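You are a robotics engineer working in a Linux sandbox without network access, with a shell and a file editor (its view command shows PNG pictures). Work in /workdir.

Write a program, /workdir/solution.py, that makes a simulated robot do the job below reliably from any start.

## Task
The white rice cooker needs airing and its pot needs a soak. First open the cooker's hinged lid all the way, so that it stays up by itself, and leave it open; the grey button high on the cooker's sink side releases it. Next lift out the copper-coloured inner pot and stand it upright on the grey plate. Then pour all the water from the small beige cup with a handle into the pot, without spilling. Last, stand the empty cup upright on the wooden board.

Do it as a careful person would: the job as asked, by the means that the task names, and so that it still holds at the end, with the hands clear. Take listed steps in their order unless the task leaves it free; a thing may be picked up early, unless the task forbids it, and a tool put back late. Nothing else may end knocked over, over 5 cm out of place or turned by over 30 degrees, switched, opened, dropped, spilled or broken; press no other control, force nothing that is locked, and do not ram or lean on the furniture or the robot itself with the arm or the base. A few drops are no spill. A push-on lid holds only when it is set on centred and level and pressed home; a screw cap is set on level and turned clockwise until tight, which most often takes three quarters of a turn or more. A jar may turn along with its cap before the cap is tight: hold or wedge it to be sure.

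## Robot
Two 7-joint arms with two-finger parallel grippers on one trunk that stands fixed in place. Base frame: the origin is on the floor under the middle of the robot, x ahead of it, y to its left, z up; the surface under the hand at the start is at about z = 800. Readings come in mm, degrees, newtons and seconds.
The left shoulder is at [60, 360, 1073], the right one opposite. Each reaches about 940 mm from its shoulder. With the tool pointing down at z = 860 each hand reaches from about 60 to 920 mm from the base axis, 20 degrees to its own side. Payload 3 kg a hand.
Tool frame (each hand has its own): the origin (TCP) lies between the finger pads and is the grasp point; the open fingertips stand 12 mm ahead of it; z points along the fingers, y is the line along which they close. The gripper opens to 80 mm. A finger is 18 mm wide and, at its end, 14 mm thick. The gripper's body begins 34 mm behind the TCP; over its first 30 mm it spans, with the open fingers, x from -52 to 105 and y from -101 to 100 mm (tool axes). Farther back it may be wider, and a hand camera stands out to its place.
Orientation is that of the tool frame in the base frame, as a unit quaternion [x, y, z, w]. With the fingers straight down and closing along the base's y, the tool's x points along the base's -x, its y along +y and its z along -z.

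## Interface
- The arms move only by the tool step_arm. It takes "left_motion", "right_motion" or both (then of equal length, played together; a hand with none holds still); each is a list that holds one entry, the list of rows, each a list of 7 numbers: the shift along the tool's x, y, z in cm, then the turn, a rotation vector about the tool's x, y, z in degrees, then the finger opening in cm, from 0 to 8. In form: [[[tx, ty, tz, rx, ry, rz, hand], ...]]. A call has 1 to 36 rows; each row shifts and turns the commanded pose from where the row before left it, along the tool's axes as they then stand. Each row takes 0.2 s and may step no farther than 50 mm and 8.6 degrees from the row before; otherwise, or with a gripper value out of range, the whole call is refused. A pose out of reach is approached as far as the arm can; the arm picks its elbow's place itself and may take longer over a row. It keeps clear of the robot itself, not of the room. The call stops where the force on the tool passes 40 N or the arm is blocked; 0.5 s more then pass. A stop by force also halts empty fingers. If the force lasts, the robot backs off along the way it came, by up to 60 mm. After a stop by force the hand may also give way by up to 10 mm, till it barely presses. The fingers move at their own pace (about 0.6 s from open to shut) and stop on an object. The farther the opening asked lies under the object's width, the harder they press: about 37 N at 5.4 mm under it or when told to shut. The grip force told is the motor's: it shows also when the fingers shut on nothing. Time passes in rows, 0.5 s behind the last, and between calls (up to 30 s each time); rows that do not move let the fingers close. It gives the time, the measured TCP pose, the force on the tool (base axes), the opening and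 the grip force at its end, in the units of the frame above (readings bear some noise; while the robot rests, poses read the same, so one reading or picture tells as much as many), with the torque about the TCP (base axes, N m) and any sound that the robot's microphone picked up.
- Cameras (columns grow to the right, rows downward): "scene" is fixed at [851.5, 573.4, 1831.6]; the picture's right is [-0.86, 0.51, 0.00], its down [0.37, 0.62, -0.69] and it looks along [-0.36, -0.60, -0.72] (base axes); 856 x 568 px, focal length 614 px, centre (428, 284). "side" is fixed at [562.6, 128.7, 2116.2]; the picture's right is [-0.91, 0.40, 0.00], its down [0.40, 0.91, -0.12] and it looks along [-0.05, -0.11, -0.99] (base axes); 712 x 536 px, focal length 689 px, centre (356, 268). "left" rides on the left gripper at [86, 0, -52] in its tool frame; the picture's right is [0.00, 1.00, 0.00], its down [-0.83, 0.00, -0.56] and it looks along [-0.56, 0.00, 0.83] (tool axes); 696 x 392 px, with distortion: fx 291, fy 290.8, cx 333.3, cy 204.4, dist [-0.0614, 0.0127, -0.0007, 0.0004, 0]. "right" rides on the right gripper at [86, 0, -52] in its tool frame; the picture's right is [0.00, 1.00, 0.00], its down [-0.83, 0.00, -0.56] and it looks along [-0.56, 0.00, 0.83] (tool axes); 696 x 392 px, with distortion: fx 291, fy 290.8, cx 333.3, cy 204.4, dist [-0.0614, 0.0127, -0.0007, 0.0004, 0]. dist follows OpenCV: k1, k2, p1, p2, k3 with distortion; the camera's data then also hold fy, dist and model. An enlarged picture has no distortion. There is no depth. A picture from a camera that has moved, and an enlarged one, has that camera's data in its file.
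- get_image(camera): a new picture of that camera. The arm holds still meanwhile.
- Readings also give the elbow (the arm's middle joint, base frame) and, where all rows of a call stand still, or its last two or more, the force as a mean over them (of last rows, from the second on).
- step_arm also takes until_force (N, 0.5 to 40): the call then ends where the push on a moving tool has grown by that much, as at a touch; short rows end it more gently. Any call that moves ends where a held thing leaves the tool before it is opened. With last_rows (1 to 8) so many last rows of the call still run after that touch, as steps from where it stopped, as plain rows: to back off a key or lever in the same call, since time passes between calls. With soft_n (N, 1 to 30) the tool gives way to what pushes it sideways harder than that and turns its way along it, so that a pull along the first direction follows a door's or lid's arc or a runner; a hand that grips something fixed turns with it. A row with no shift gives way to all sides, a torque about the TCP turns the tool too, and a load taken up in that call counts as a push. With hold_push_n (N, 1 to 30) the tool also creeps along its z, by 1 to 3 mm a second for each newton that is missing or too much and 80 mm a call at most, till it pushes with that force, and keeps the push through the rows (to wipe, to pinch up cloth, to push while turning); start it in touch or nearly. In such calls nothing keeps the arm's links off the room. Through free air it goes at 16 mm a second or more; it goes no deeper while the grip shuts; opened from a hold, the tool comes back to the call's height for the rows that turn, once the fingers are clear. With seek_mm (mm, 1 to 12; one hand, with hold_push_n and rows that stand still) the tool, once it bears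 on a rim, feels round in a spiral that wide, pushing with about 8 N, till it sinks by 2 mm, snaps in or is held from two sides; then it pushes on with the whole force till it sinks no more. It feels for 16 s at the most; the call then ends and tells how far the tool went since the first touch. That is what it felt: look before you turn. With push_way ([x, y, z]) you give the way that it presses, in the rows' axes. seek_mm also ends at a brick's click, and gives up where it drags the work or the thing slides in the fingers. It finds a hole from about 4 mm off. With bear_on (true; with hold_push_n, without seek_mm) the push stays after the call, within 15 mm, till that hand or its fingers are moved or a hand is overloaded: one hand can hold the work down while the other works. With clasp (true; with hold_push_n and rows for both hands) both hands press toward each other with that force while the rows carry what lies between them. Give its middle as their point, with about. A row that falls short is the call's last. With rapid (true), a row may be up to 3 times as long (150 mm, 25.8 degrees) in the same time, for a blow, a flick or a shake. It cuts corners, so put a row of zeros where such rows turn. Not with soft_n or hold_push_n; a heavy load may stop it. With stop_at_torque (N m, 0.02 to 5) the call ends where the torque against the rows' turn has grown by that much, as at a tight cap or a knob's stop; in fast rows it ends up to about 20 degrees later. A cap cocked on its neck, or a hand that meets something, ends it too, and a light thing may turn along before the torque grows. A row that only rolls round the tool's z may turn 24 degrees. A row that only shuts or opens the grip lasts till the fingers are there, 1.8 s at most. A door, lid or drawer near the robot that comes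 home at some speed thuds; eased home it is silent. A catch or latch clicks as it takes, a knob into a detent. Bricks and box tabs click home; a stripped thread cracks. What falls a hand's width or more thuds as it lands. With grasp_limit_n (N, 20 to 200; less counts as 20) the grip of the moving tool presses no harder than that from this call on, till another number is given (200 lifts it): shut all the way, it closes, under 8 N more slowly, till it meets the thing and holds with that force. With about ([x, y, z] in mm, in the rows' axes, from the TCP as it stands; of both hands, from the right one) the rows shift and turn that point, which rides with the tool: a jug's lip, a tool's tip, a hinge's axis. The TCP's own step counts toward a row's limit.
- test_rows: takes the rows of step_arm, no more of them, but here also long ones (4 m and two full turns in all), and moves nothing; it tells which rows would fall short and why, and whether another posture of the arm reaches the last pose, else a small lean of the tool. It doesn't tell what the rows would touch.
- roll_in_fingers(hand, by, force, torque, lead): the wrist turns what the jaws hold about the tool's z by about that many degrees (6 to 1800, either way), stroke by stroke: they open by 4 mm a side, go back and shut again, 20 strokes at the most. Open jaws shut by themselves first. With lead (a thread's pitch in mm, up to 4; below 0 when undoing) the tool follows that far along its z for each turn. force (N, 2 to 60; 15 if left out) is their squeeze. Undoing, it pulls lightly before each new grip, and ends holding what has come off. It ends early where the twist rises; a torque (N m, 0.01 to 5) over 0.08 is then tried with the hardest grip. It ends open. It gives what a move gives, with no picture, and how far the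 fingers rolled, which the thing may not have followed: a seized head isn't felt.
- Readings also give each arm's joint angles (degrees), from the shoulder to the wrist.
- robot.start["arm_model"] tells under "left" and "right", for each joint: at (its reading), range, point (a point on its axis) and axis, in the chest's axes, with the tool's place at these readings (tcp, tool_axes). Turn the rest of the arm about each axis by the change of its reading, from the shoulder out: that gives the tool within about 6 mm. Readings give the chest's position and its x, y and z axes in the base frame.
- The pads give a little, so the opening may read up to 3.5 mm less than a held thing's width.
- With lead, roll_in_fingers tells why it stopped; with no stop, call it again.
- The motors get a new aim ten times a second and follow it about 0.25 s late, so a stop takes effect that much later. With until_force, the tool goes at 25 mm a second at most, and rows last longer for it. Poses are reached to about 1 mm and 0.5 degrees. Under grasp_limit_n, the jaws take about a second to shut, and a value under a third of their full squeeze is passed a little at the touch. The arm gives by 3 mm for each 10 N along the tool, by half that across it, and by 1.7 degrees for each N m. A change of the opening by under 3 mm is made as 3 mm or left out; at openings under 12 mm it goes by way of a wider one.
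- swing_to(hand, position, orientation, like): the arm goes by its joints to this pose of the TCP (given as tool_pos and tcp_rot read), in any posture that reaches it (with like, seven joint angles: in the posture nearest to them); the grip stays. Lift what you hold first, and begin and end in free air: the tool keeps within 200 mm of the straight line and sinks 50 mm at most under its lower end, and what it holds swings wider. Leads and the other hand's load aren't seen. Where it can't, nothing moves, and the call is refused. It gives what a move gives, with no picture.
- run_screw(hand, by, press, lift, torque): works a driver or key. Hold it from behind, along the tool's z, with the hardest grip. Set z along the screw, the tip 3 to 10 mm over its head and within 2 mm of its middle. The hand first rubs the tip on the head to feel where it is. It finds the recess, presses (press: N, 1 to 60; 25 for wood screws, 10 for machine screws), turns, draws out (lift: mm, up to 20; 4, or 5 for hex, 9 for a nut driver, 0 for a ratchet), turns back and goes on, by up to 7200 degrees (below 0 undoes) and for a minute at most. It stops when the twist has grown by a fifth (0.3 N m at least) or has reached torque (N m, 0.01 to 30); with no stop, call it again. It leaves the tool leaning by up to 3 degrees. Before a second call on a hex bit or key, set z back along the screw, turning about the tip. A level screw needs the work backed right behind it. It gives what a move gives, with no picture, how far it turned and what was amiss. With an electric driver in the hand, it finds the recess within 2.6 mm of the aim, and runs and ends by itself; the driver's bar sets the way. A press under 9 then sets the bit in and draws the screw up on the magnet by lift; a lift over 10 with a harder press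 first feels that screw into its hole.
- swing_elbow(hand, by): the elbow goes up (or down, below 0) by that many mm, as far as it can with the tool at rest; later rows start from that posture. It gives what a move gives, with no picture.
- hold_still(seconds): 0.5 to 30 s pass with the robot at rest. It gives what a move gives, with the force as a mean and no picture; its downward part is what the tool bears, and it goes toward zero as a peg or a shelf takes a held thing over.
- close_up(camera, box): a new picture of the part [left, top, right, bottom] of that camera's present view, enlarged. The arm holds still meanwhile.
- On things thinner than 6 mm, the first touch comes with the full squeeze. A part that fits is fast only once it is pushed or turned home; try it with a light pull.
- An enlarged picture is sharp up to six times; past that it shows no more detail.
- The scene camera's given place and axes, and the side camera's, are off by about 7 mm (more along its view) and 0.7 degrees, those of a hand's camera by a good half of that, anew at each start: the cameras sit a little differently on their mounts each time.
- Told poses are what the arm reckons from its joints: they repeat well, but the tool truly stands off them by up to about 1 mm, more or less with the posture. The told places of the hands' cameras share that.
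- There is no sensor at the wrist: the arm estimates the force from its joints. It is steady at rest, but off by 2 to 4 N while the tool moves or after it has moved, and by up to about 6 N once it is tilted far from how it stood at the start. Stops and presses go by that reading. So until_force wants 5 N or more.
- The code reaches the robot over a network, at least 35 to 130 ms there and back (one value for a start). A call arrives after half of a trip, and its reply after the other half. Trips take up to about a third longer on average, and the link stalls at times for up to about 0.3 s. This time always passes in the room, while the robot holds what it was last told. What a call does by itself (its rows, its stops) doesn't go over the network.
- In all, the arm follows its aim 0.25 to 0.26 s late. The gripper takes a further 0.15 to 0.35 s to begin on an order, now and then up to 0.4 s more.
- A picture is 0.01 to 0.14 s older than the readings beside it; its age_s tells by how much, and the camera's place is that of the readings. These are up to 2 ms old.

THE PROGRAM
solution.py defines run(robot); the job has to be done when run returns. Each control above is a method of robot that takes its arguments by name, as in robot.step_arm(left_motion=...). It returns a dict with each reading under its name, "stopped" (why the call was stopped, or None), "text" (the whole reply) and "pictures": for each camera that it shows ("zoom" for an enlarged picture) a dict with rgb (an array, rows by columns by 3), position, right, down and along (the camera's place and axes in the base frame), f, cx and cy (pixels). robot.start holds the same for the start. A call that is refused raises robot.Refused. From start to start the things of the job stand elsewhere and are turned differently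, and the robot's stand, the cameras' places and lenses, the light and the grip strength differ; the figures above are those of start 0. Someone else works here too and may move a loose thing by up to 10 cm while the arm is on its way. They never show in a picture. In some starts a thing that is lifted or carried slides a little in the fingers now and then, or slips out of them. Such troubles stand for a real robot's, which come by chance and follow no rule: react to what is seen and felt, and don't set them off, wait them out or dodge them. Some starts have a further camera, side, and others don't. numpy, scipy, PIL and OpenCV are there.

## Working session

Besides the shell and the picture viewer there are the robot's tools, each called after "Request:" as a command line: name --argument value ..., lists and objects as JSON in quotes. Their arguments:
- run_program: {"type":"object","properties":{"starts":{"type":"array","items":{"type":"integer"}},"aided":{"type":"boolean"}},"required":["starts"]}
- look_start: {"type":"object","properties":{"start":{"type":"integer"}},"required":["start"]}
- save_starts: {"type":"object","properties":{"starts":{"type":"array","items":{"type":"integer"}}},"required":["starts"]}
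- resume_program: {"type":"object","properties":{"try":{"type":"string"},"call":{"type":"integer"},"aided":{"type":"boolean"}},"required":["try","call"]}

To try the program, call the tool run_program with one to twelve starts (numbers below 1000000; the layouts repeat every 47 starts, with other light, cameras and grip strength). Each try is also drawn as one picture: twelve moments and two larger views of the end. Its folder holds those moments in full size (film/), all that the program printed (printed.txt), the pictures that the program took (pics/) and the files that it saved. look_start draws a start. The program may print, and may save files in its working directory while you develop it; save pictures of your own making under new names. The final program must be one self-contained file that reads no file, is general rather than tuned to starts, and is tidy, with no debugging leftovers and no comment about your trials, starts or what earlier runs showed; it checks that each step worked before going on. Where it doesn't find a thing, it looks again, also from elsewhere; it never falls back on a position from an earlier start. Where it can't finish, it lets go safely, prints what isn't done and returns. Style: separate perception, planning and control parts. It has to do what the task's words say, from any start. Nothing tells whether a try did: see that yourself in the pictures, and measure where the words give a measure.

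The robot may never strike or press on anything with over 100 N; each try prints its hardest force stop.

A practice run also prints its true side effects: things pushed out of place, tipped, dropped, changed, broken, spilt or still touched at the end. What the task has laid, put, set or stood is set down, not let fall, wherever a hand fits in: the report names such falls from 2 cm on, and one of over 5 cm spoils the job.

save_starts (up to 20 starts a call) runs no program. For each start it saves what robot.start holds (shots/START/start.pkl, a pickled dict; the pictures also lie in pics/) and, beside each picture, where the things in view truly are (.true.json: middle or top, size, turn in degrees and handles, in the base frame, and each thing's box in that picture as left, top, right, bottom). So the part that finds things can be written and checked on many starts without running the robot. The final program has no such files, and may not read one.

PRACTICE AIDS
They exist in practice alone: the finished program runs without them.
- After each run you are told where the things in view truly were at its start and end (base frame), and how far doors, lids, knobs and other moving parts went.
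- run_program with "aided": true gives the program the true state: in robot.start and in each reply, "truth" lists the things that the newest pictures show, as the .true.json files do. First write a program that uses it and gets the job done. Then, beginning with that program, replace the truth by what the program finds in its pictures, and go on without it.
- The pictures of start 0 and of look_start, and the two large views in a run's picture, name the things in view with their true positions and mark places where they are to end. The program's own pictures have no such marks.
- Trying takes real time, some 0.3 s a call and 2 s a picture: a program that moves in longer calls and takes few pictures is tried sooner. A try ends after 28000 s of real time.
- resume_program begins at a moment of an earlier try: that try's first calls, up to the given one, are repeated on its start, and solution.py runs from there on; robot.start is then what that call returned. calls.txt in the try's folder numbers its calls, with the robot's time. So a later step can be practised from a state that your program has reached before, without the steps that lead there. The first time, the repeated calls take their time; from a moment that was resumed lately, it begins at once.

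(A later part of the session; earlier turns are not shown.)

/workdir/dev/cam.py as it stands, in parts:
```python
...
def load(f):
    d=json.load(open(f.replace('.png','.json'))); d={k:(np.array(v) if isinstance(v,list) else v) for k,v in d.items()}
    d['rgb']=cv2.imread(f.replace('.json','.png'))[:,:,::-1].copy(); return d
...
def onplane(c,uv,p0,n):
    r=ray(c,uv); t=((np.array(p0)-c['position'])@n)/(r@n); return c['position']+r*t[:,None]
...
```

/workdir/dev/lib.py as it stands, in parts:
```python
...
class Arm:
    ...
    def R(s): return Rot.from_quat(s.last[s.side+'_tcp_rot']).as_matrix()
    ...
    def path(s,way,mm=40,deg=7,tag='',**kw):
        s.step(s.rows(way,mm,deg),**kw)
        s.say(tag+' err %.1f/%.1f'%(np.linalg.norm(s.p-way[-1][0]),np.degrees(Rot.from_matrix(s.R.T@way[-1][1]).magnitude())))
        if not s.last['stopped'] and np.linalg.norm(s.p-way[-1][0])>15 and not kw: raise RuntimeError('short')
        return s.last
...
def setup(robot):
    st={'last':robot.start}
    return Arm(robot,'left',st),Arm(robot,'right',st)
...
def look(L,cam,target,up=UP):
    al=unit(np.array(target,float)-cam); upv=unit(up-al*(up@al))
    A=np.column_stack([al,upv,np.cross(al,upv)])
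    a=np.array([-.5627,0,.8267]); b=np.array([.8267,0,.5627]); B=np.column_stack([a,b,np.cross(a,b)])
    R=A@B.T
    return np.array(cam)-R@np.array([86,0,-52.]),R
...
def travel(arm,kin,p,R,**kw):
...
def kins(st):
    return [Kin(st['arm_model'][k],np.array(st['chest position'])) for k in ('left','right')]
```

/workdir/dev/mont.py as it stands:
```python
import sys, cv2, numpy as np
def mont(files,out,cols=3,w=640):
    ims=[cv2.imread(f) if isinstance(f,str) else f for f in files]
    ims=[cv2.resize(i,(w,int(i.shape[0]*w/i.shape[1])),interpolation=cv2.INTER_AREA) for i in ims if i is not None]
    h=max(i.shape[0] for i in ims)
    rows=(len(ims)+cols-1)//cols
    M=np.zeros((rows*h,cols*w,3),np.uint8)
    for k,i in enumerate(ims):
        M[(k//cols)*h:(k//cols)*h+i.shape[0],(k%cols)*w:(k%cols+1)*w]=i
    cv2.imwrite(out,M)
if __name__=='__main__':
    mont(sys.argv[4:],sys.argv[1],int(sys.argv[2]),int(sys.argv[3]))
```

View /workdir/runs/016_start1/film.png

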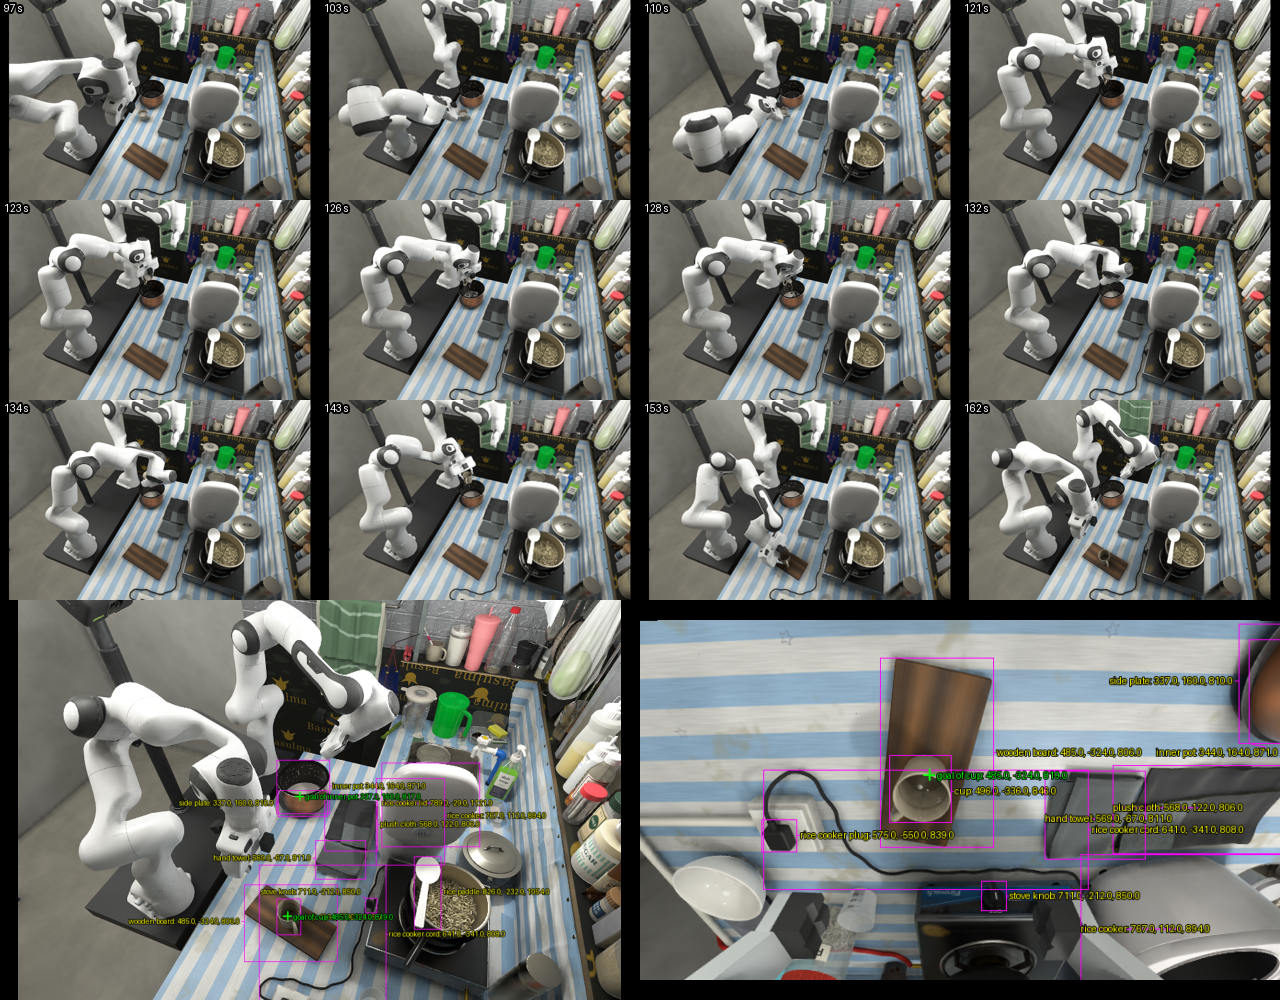

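```bash
cd /workdir/runs/016_start1/pics; python3 ../../../dev/mont.py ../../../out/m.png 3 640 096_right.png 099_right.png 101_right.png 118_right.png 121_right.png 124_right.png 127_right.png 130_right.png 136_right.png 149_right.png 152_left.png 153_zoom.png
python3 - <<'EOF'
import cv2,sys
sys.path.insert(0,'/workdir/dev'); import mont
ims=[cv2.imread(f'{k}_scene.png')[130:330,320:520] for k in (113,116,119,122,125,128,131,134,137)]
ims=[cv2.resize(i,None,fx=2,fy=2,interpolation=cv2.INTER_CUBIC) for i in ims]
mont.mont(ims,'/workdir/out/m2.png',5,400)
EOF
```

```text
(no output)
```

View /workdir/out/m.png

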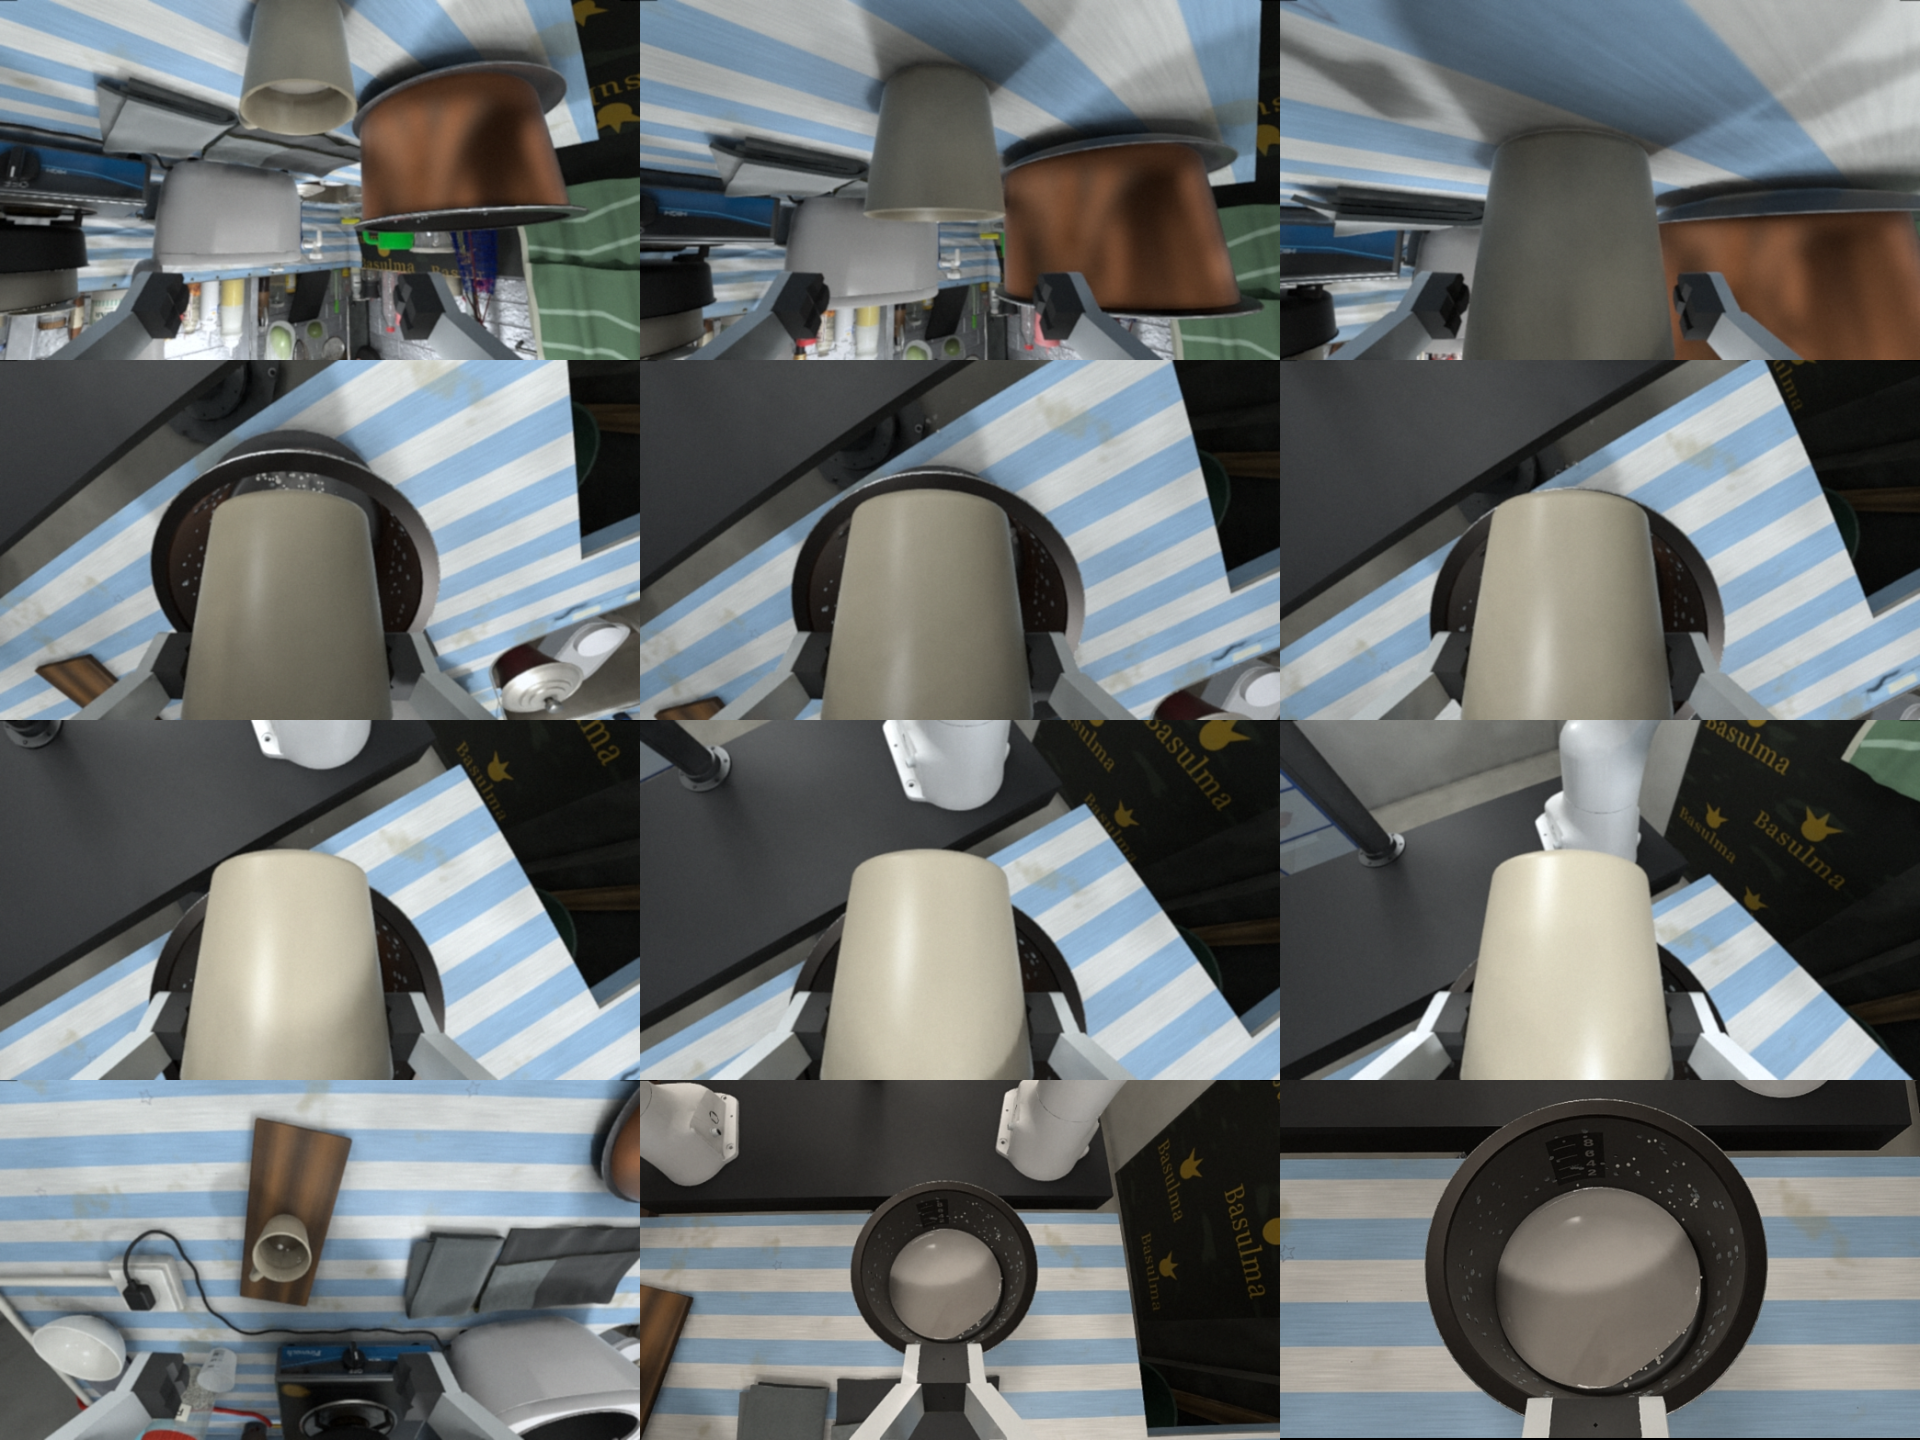

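View /workdir/out/m2.png

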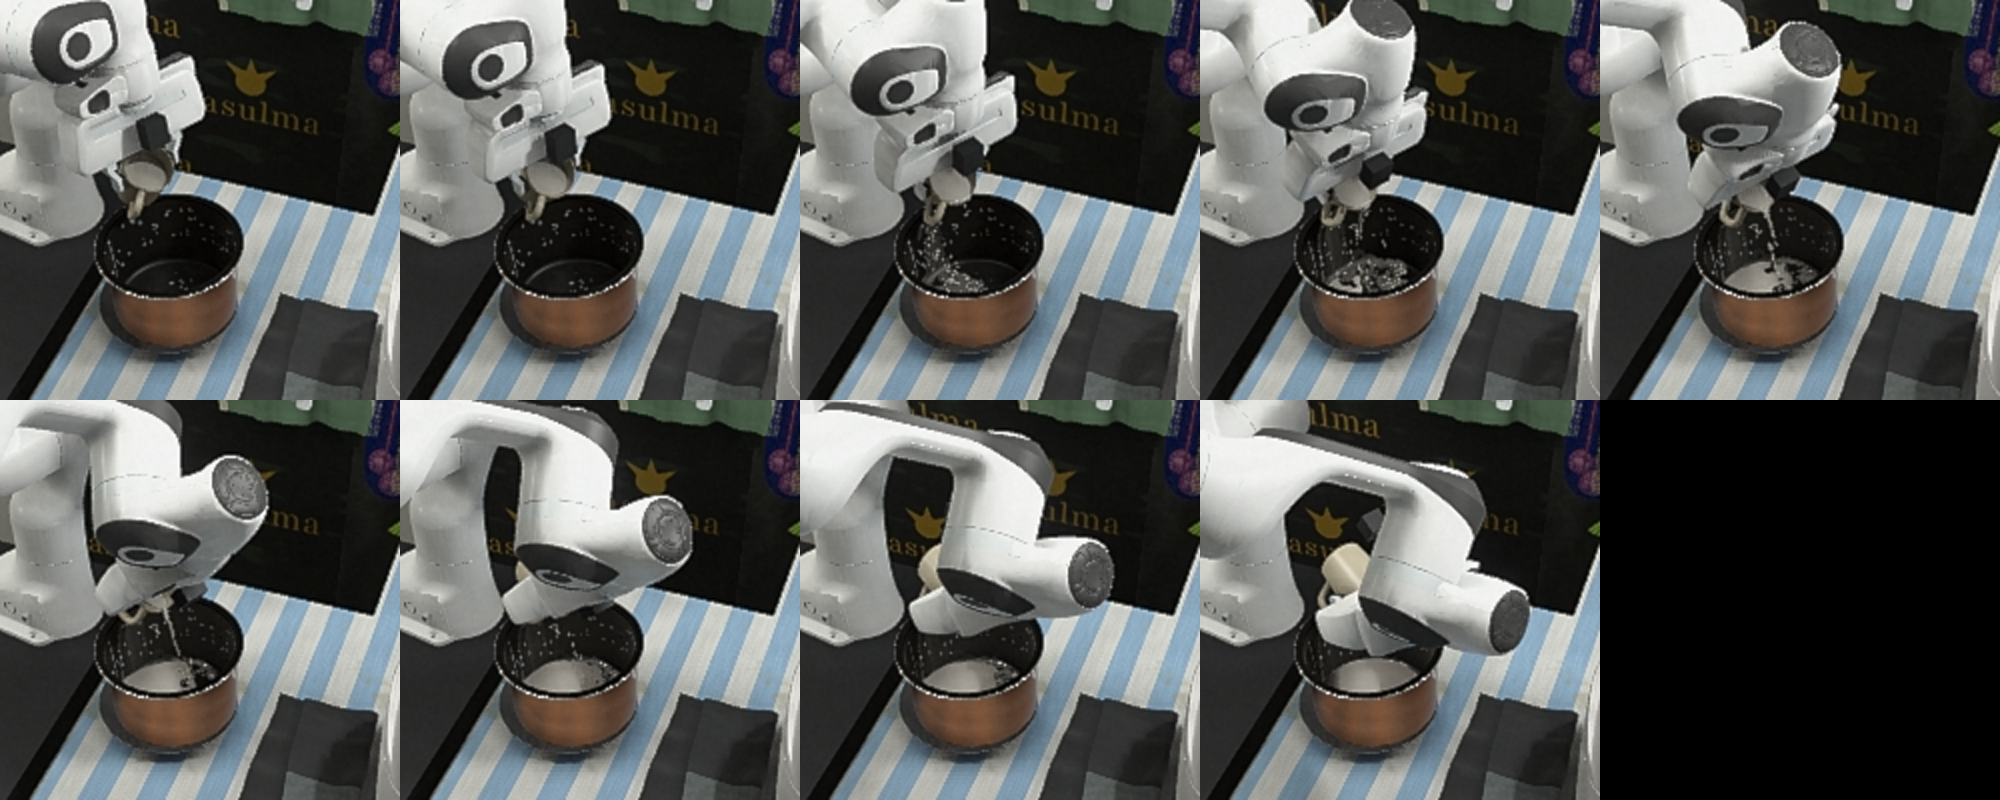

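```bash
cd /workdir; python3 - <<'EOF'
import cv2,sys,pickle,numpy as np
sys.path.insert(0,'dev'); import mont
ims=[]
for s in (0,1,2,4,6,9):
  for k in ('left','right'):
    d=pickle.load(open(f'shots/{s}/start.pkl','rb'))
    im=d['pictures'][k]['rgb'][250:392,60:620,::-1]
    ims.append(cv2.resize(im,None,fx=1.75,fy=1.75,interpolation=cv2.INTER_CUBIC))
mont.mont(ims,'out/m.png',2,980)
EOF
ls runs/*/pics/*zoom.png
```

```text
runs/002_start1/pics/007_zoom.png
runs/002_start1/pics/011_zoom.png
runs/004_start1/pics/031_zoom.png
runs/004_start1/pics/032_zoom.png
runs/004_start1/pics/037_zoom.png
runs/004_start1/pics/038_zoom.png
runs/005_start1/pics/040_zoom.png
runs/005_start1/pics/055_zoom.png
runs/006_start1/pics/041_zoom.png
runs/006_start1/pics/051_zoom.png
runs/007_start1/pics/057_zoom.png
runs/007_start1/pics/069_zoom.png
runs/008_start1/pics/082_zoom.png
runs/009_start1/pics/077_zoom.png
runs/009_start1/pics/080_zoom.png
runs/009_start1/pics/082_zoom.png
runs/009_start1/pics/084_zoom.png
runs/009_start1/pics/089_zoom.png
runs/009_start1/pics/095_zoom.png
runs/011_start1/pics/086_zoom.png
runs/011_start1/pics/091_zoom.png
runs/011_start1/pics/098_zoom.png
runs/012_start1/pics/052_zoom.png
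runs/012_start1/pics/056_zoom.png
runs/013_start1/pics/063_zoom.png
runs/014_start1/pics/096_zoom.png
runs/014_start1/pics/100_zoom.png
runs/016_start1/pics/153_zoom.png
```

View /workdir/out/m.png

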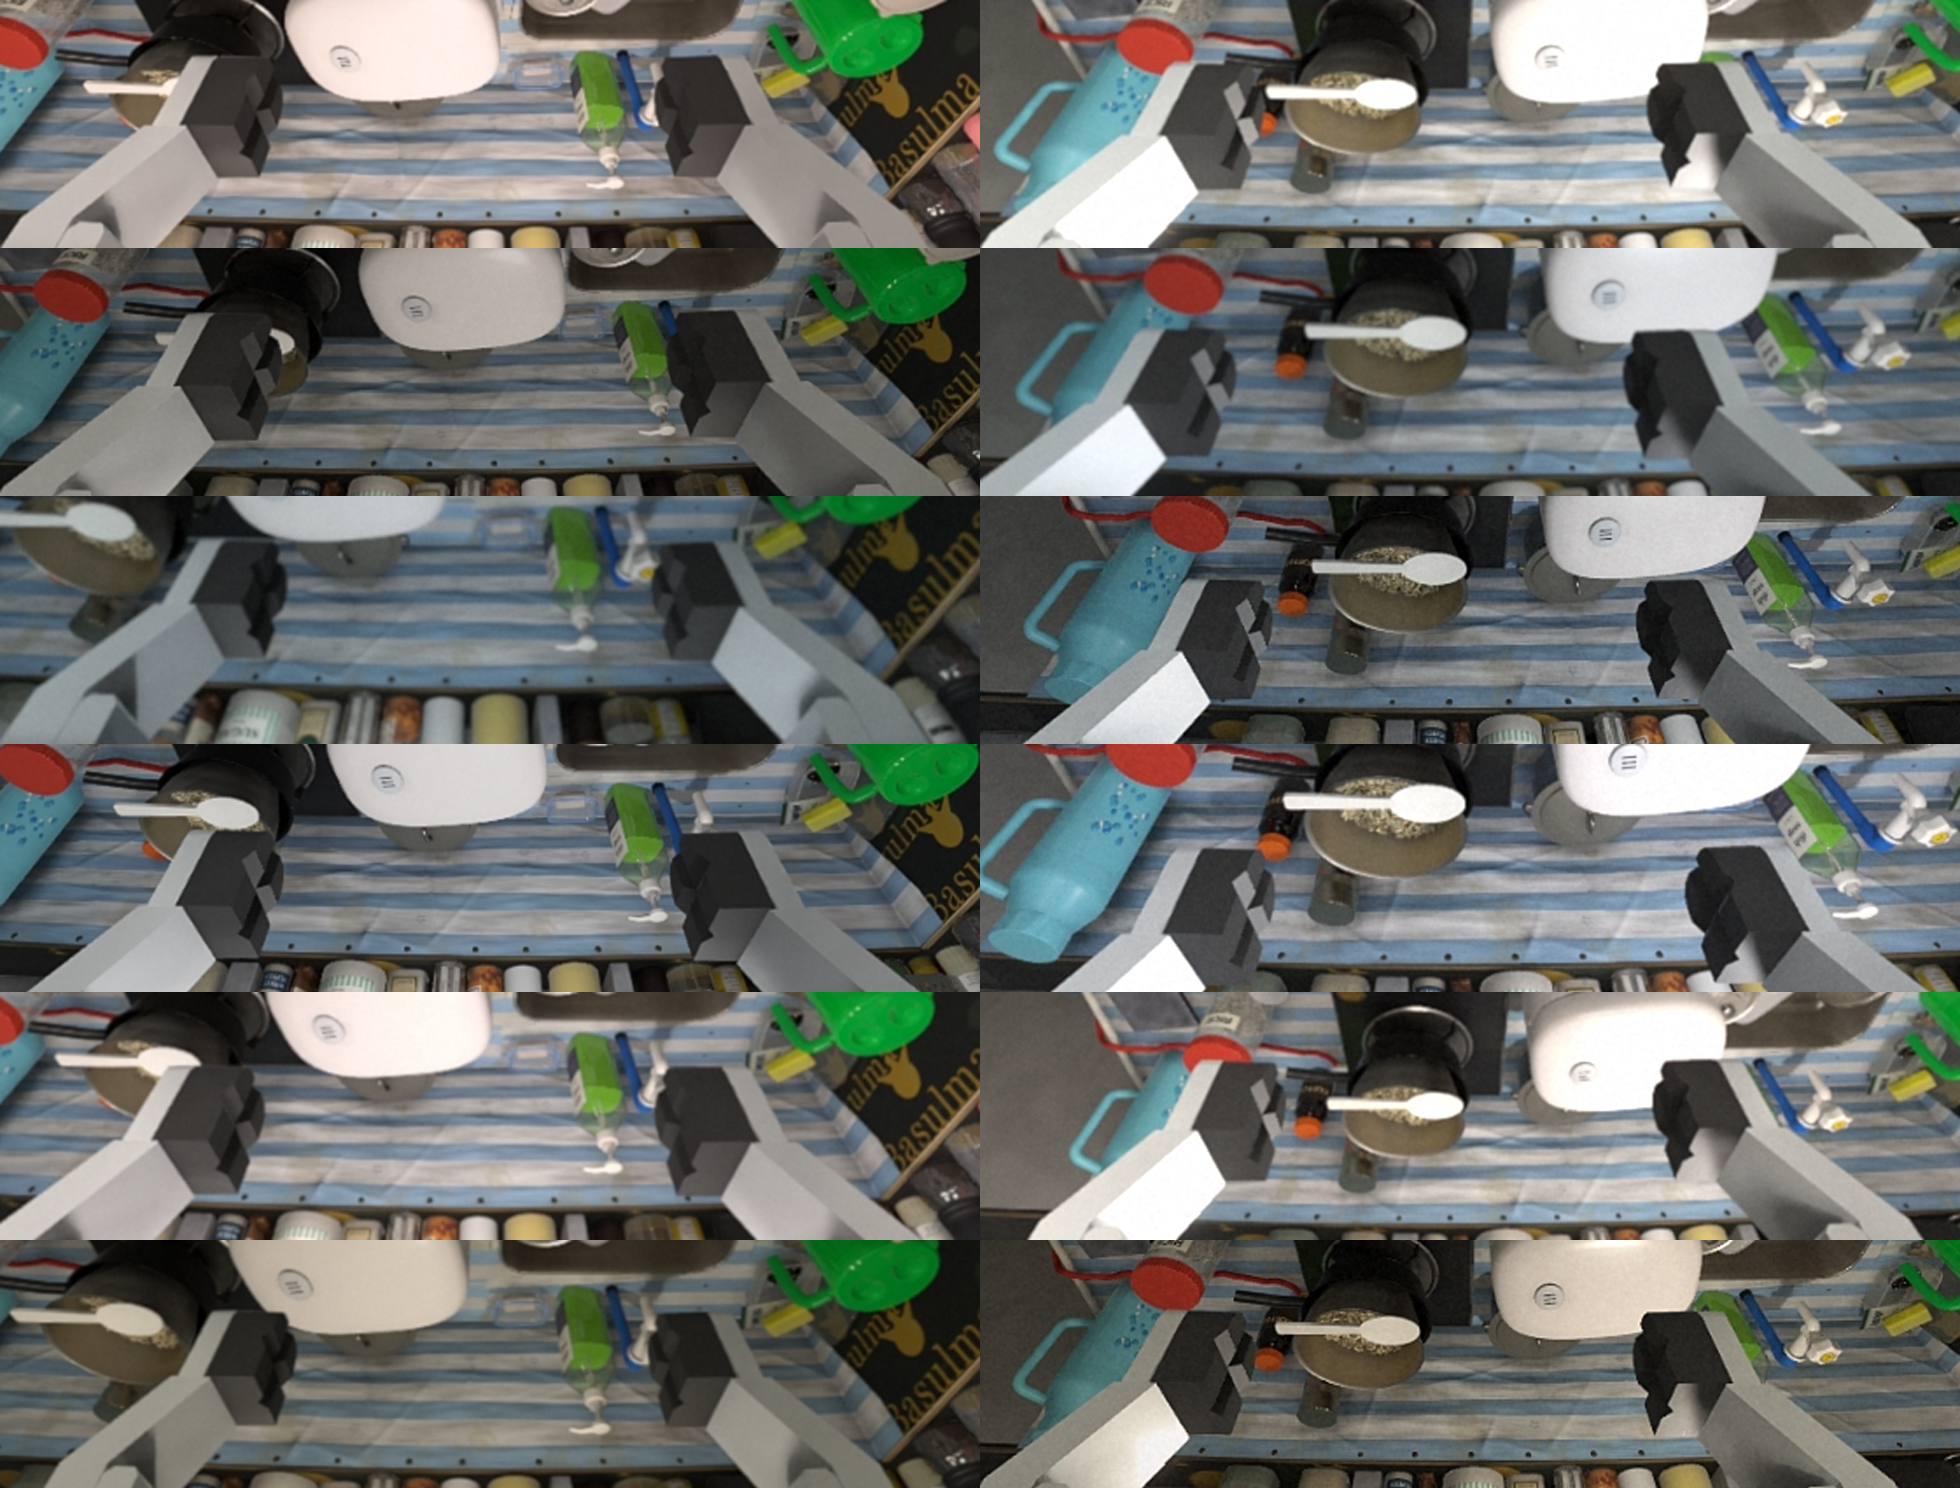

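```bash
cd /workdir; cat > dev/e2.py <<'EOF'
def run(robot):
    L,Rr=setup(robot)
    KL,KR=kins(robot.start)
    for k in ('left','right'):
        robot.close_up(camera=k,box=[40,250,260,392])
        robot.close_up(camera=k,box=[410,250,630,392])
    travel(L,KL,*look(L,np.array([400,230,1400.]),[400,230,800],up=np.array([-1.,0,0])))
    travel(Rr,KR,*look(Rr,np.array([420,-230,1400.]),[420,-230,800],up=np.array([-1.,0,0])))
    for k in ('left','right'):
        robot.get_image(camera=k)
        robot.close_up(camera=k,box=[40,250,260,392])
        robot.close_up(camera=k,box=[410,250,630,392])
EOF
cat dev/lib.py dev/e2.py > solution.py
```

```text
(no output)
```

Request:
run_program --starts '[1]' --aided true

```text
start 1: the program ran to its end; ended at 5 s after 12 calls; force stops 0; side effects: cooker lid was not taken as far as it goes; picture: runs/017_start1/film.png
truly, at the start (base frame, mm): rice cooker lid middle [767.0, 110.0, 1016.0], turned to 1.5 degrees (shut 0.0, open 86.0); side plate middle [337.0, 160.0, 810.0], turned 6.0 degrees; cup middle [362.0, -34.0, 834.0], turned -7.0 degrees; wooden board middle [485.0, -324.0, 806.0], turned -12.0 degrees
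truly, at the end (base frame, mm): rice cooker lid middle [767.0, 110.0, 1016.0], turned to 1.5 degrees (shut 0.0, open 86.0); side plate middle [337.0, 160.0, 810.0], turned 6.0 degrees; cup middle [362.0, -34.0, 834.0], turned -7.0 degrees; wooden board middle [485.0, -324.0, 806.0], turned -12.0 degrees; rice paddle middle [826.0, -232.0, 1054.0], turned 90.0 degrees
truly, parts that move: rice cooker lid turns from 0 (shut) to 86 (open) degrees: 1.5 at the start, 1.5 to 1.5 on the way, 1.5 at the end
   travel 0 0.0 [ 25.7  -1.8 -11.9  83.7   9.9 131.   18.2]
   travel 1 0.0 [ 25.7  -1.8 -11.9  83.7   9.9 131.   18.2]
 err 1.1/0.4 left t 2.4 p [ 441.2  230.9 1308.8] z [-0.57, -0.0, -0.82] F [ 0.6 -0.2 -0.3] M [0.09, -0.05, 0.13] w 79.9 g 0.0 q [23.2, -1.8, -9.7, 83.8, 10.1, 131.3, 18.0] el [131.1, 345.0, 1390.9] stop None None
   travel 0 0.0 [ 15.8   2.1  -2.9  79.    9.9 132.1  17.3]
   travel 1 0.807 [-164.   -94.8  -15.1   72.9  -33.6  163.   119. ]
 err 0.3/0.1 right t 4.4 p [ 461.8 -230.  1308.9] z [-0.56, -0.0, -0.83] F [ 0.9 -1.6  1.1] M [0.2, -0.05, 0.08] w 79.9 g 0.0 q [14.4, 2.3, -1.4, 78.7, 9.8, 132.3, 17.3] el [152.9, -337.8, 1385.1] stop None None
```

```bash
cd /workdir/runs/017_start1/pics; ls; cat 001_zoom.json; python3 ../../../dev/mont.py ../../../out/m.png 2 900 $(ls *zoom.png | sed -n '1,2p;5,6p') $(ls *left.png *right.png | grep -v ^000)
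```

```text
000_left.json
000_left.png
000_right.json
000_right.png
000_scene.json
000_scene.png
000_side.json
000_side.png
001_zoom.json
001_zoom.png
002_zoom.json
002_zoom.png
003_zoom.json
003_zoom.png
004_zoom.json
004_zoom.png
007_left.json
007_left.png
008_zoom.json
008_zoom.png
009_zoom.json
009_zoom.png
010_right.json
010_right.png
011_zoom.json
011_zoom.png
013_zoom.json
013_zoom.png
{"position": [223.5, 128.4, 1506.0], "right": [0.0012, 1.0, 0.001], "down": [0.827, -0.0016, 0.5622], "along": [0.5622, 0.0002, -0.827], "f": 726.6, "cx": 833.4, "cy": -114.8, "age_s": 0.04}
```

View /workdir/out/m.png

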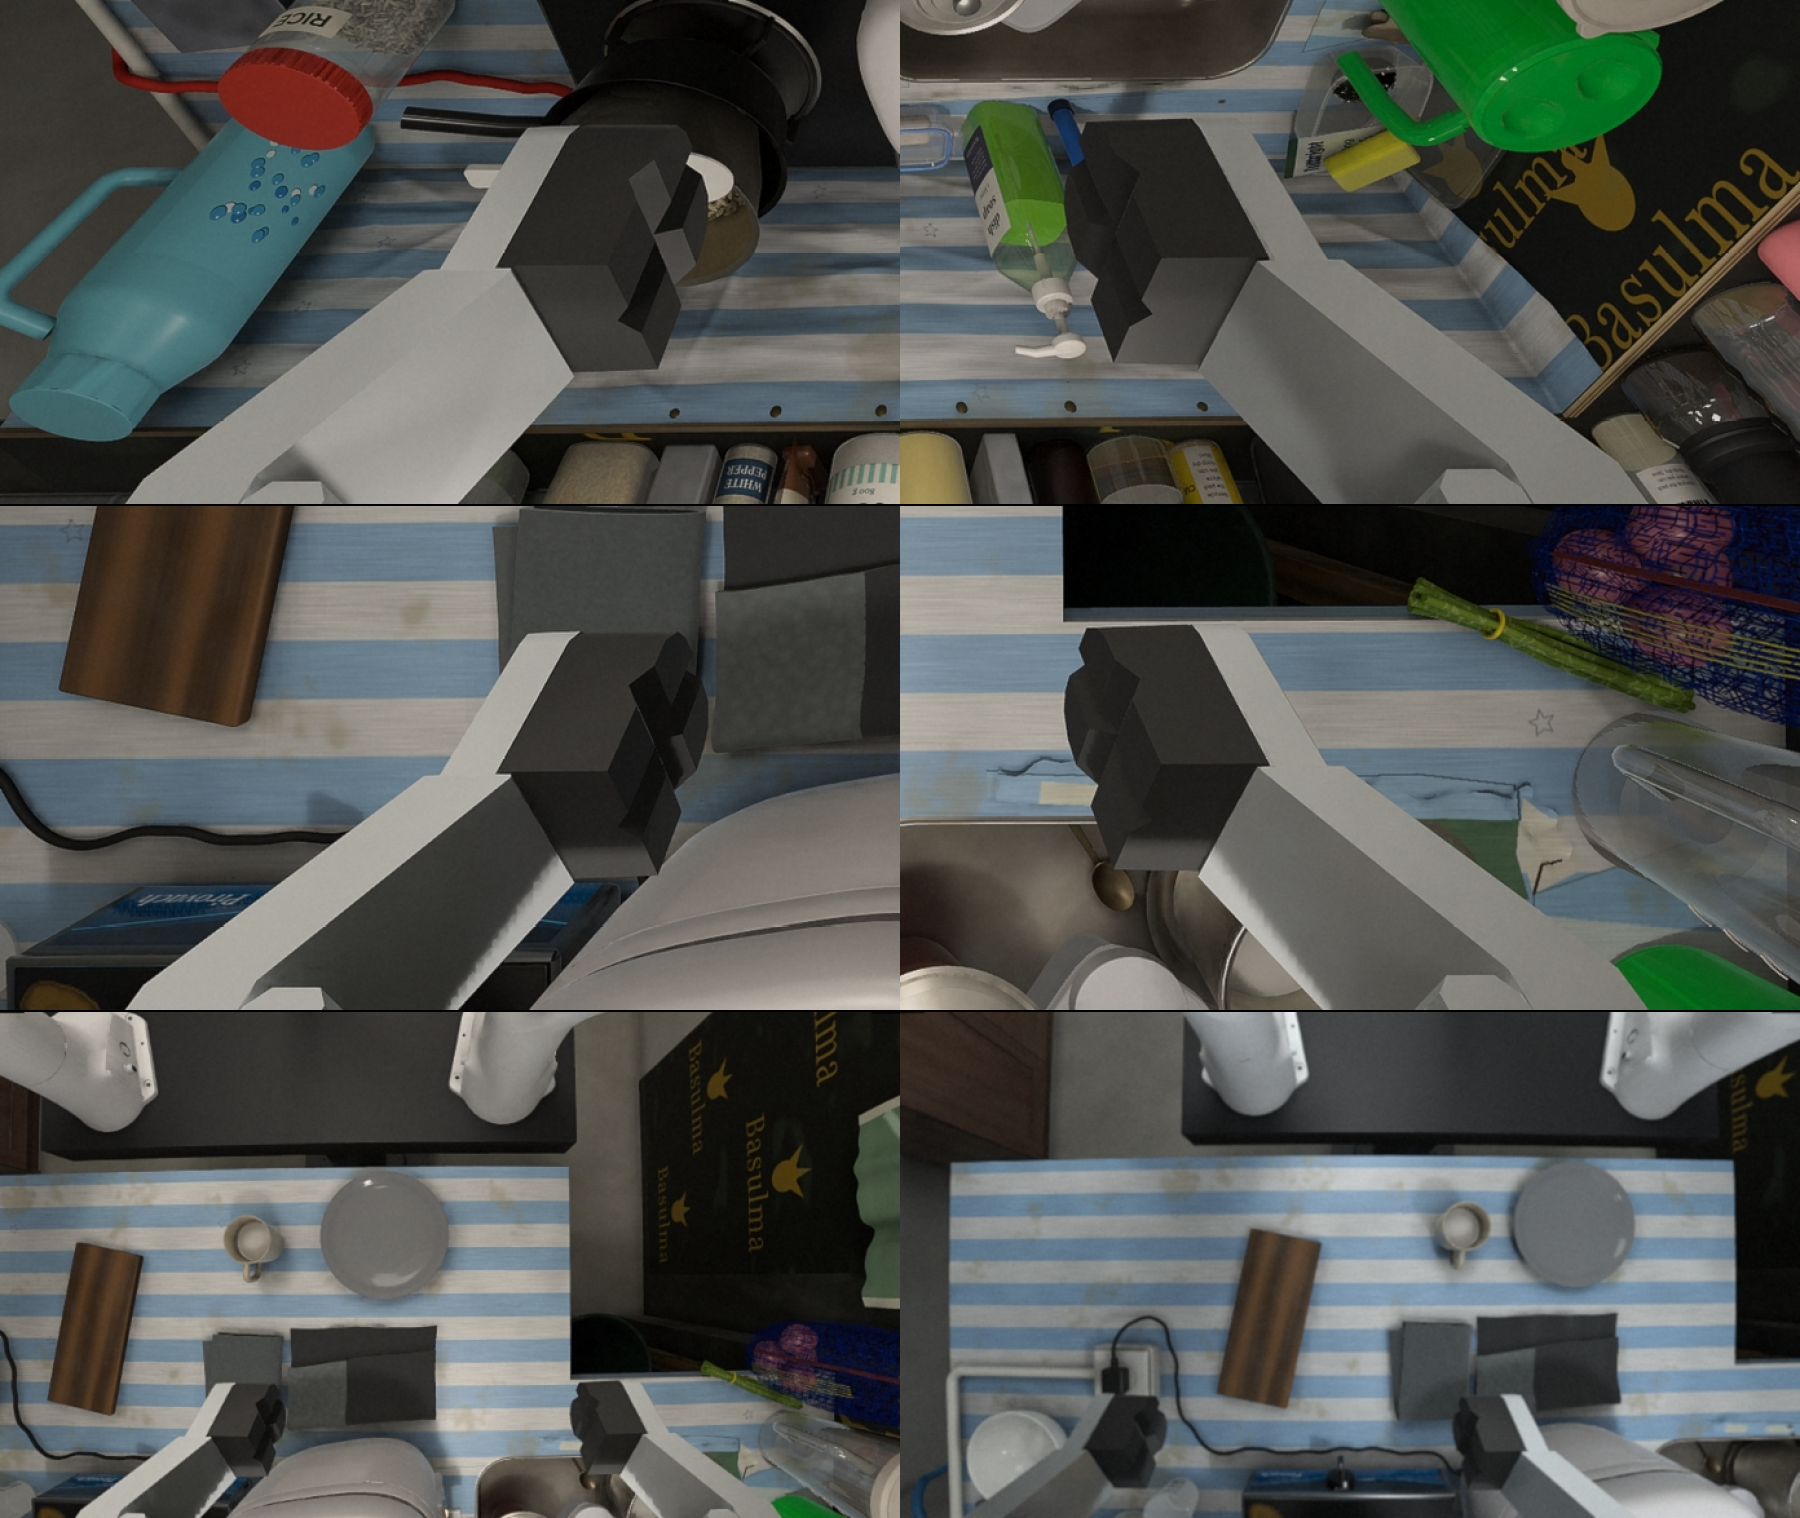

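```bash
cd /workdir; cat > dev/fing0.py <<'EOF'
import sys,json,pickle,numpy as np,cv2
sys.path.insert(0,'dev'); import cam
from scipy.spatial.transform import Rotation as Rot
np.set_printoptions(precision=1,suppress=True)
d=pickle.load(open('shots/1/start.pkl','rb'))
p=np.array(d['left_tool_pos']);R=Rot.from_quat(d['left_tcp_rot']).as_matrix()
c1=cam.load('runs/017_start1/pics/001_zoom.png');c2=cam.load('runs/017_start1/pics/002_zoom.png')
s=c1['rgb'].shape[1]/900
print(c1['rgb'].shape)
pts={'A':((580,125),(1192,119),8.75),'B':((497,268),(1270,260),8.75),'C':((574,373),(1200,369),-8.75),'D':((657,368),(1113,361),-8.75),'E':((608,265),(1160,258),8.75),'F':((682,126),(1086,123),8.75),'G':((442,271),(1327,262),8.75),'H':((526,128),(1245,118),8.75),'I':((128,503),(1632,487),10),'J':((447,503),(1328,503),-10)}
for k,(a,b,x) in pts.items():
    P=cam.onplane(c1,np.array(a)*s-.5,p+R[:,0]*x,R[:,0])[0]; Q=cam.onplane(c2,(np.array(b)-[900,0])*s-.5,p+R[:,0]*x,R[:,0])[0]
    print(k,R.T@(P-p),R.T@(Q-p))
for s in range(6):
  d=pickle.load(open(f'shots/{s}/start.pkl','rb'))
  for k in('left','right'):
    p=np.array(d[k+'_tool_pos']);R=Rot.from_quat(d[k+'_tcp_rot']).as_matrix();c=d['pictures'][k]
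    print(s,k,R.T@(c['position']-p),np.round(R.T@c['along'],4).tolist(),c['f'],c['cx'],c['cy'],c['dist'].tolist(),c['rgb'].shape)
EOF
python3 dev/fing0.py
```

```text
(390, 696, 3)
A [  8.8 -52.2  12.3] [ 8.8 49.1 12.9]
B [  8.8 -52.7  -3.6] [ 8.8 49.4 -3. ]
C [ -8.8 -50.9  -4. ] [-8.8 47.9 -3.7]
D [ -8.8 -42.9  -3.5] [-8.8 39.5 -2.9]
E [  8.8 -42.9  -3.3] [ 8.8 39.6 -2.8]
F [  8.8 -41.6  12.2] [ 8.8 38.  12.4]
G [  8.8 -57.4  -3.9] [ 8.8 54.4 -3.2]
H [  8.8 -57.6  11.9] [ 8.8 54.7 13. ]
I [ 10.  -69.1 -22.6] [ 10.   66.1 -21.7]
J [-10.  -58.  -14.9] [-10.  55. -15.]
0 left [ 85.8  -0.2 -51.9] [-0.5627, 0.0001, 0.8267] 291.0 333.3 204.4 [-0.0614, 0.0127, -0.0007, 0.0004, 0.0] (392, 696, 3)
0 right [ 87.5  -0.3 -52.4] [-0.5617, -0.0002, 0.8273] 291.0 333.3 204.4 [-0.0614, 0.0127, -0.0007, 0.0004, 0.0] (392, 696, 3)
1 left [ 86.5  -0.6 -52.2] [-0.5621, 0.001, 0.8271] 291.0 333.3 204.4 [-0.0614, 0.0127, -0.0007, 0.0004, 0.0] (392, 696, 3)
1 right [ 86.3   0.9 -52.6] [-0.5638, 0.0006, 0.826] 291.0 333.3 204.4 [-0.0614, 0.0127, -0.0007, 0.0004, 0.0] (392, 696, 3)
2 left [ 85.8  -0.2 -52.3] [-0.5611, 0.0003, 0.8277] 291.0 333.3 204.4 [-0.0614, 0.0127, -0.0007, 0.0004, 0.0] (392, 696, 3)
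2 right [ 87.2   0.2 -52.4] [-0.5626, 0.0003, 0.8267] 291.0 333.3 204.4 [-0.0614, 0.0127, -0.0007, 0.0004, 0.0] (392, 696, 3)
3 left [ 87.   -0.4 -52.4] [-0.5624, -0.0013, 0.8268] 291.0 333.3 204.4 [-0.0614, 0.0127, -0.0007, 0.0004, 0.0] (392, 696, 3)
3 right [ 85.6   0.5 -52.3] [-0.5622, -0.0013, 0.827] 291.0 333.3 204.4 [-0.0614, 0.0127, -0.0007, 0.0004, 0.0] (392, 696, 3)
4 left [ 85.9  -0.3 -52.4] [-0.5623, 0.0013, 0.827] 291.0 333.3 204.4 [-0.0614, 0.0127, -0.0007, 0.0004, 0.0] (392, 696, 3)
4 right [ 87.4  -0.1 -52.6] [-0.5624, 0.0007, 0.8269] 291.0 333.3 204.4 [-0.0614, 0.0127, -0.0007, 0.0004, 0.0] (392, 696, 3)
5 left [ 85.8   0.  -52.4] [-0.5617, -0.0011, 0.8273] 291.0 333.3 204.4 [-0.0614, 0.0127, -0.0007, 0.0004, 0.0] (392, 696, 3)
5 right [ 87.3   0.1 -52.2] [-0.5623, -0.0012, 0.827] 291.0 333.3 204.4 [-0.0614, 0.0127, -0.0007, 0.0004, 0.0] (392, 696, 3)
```

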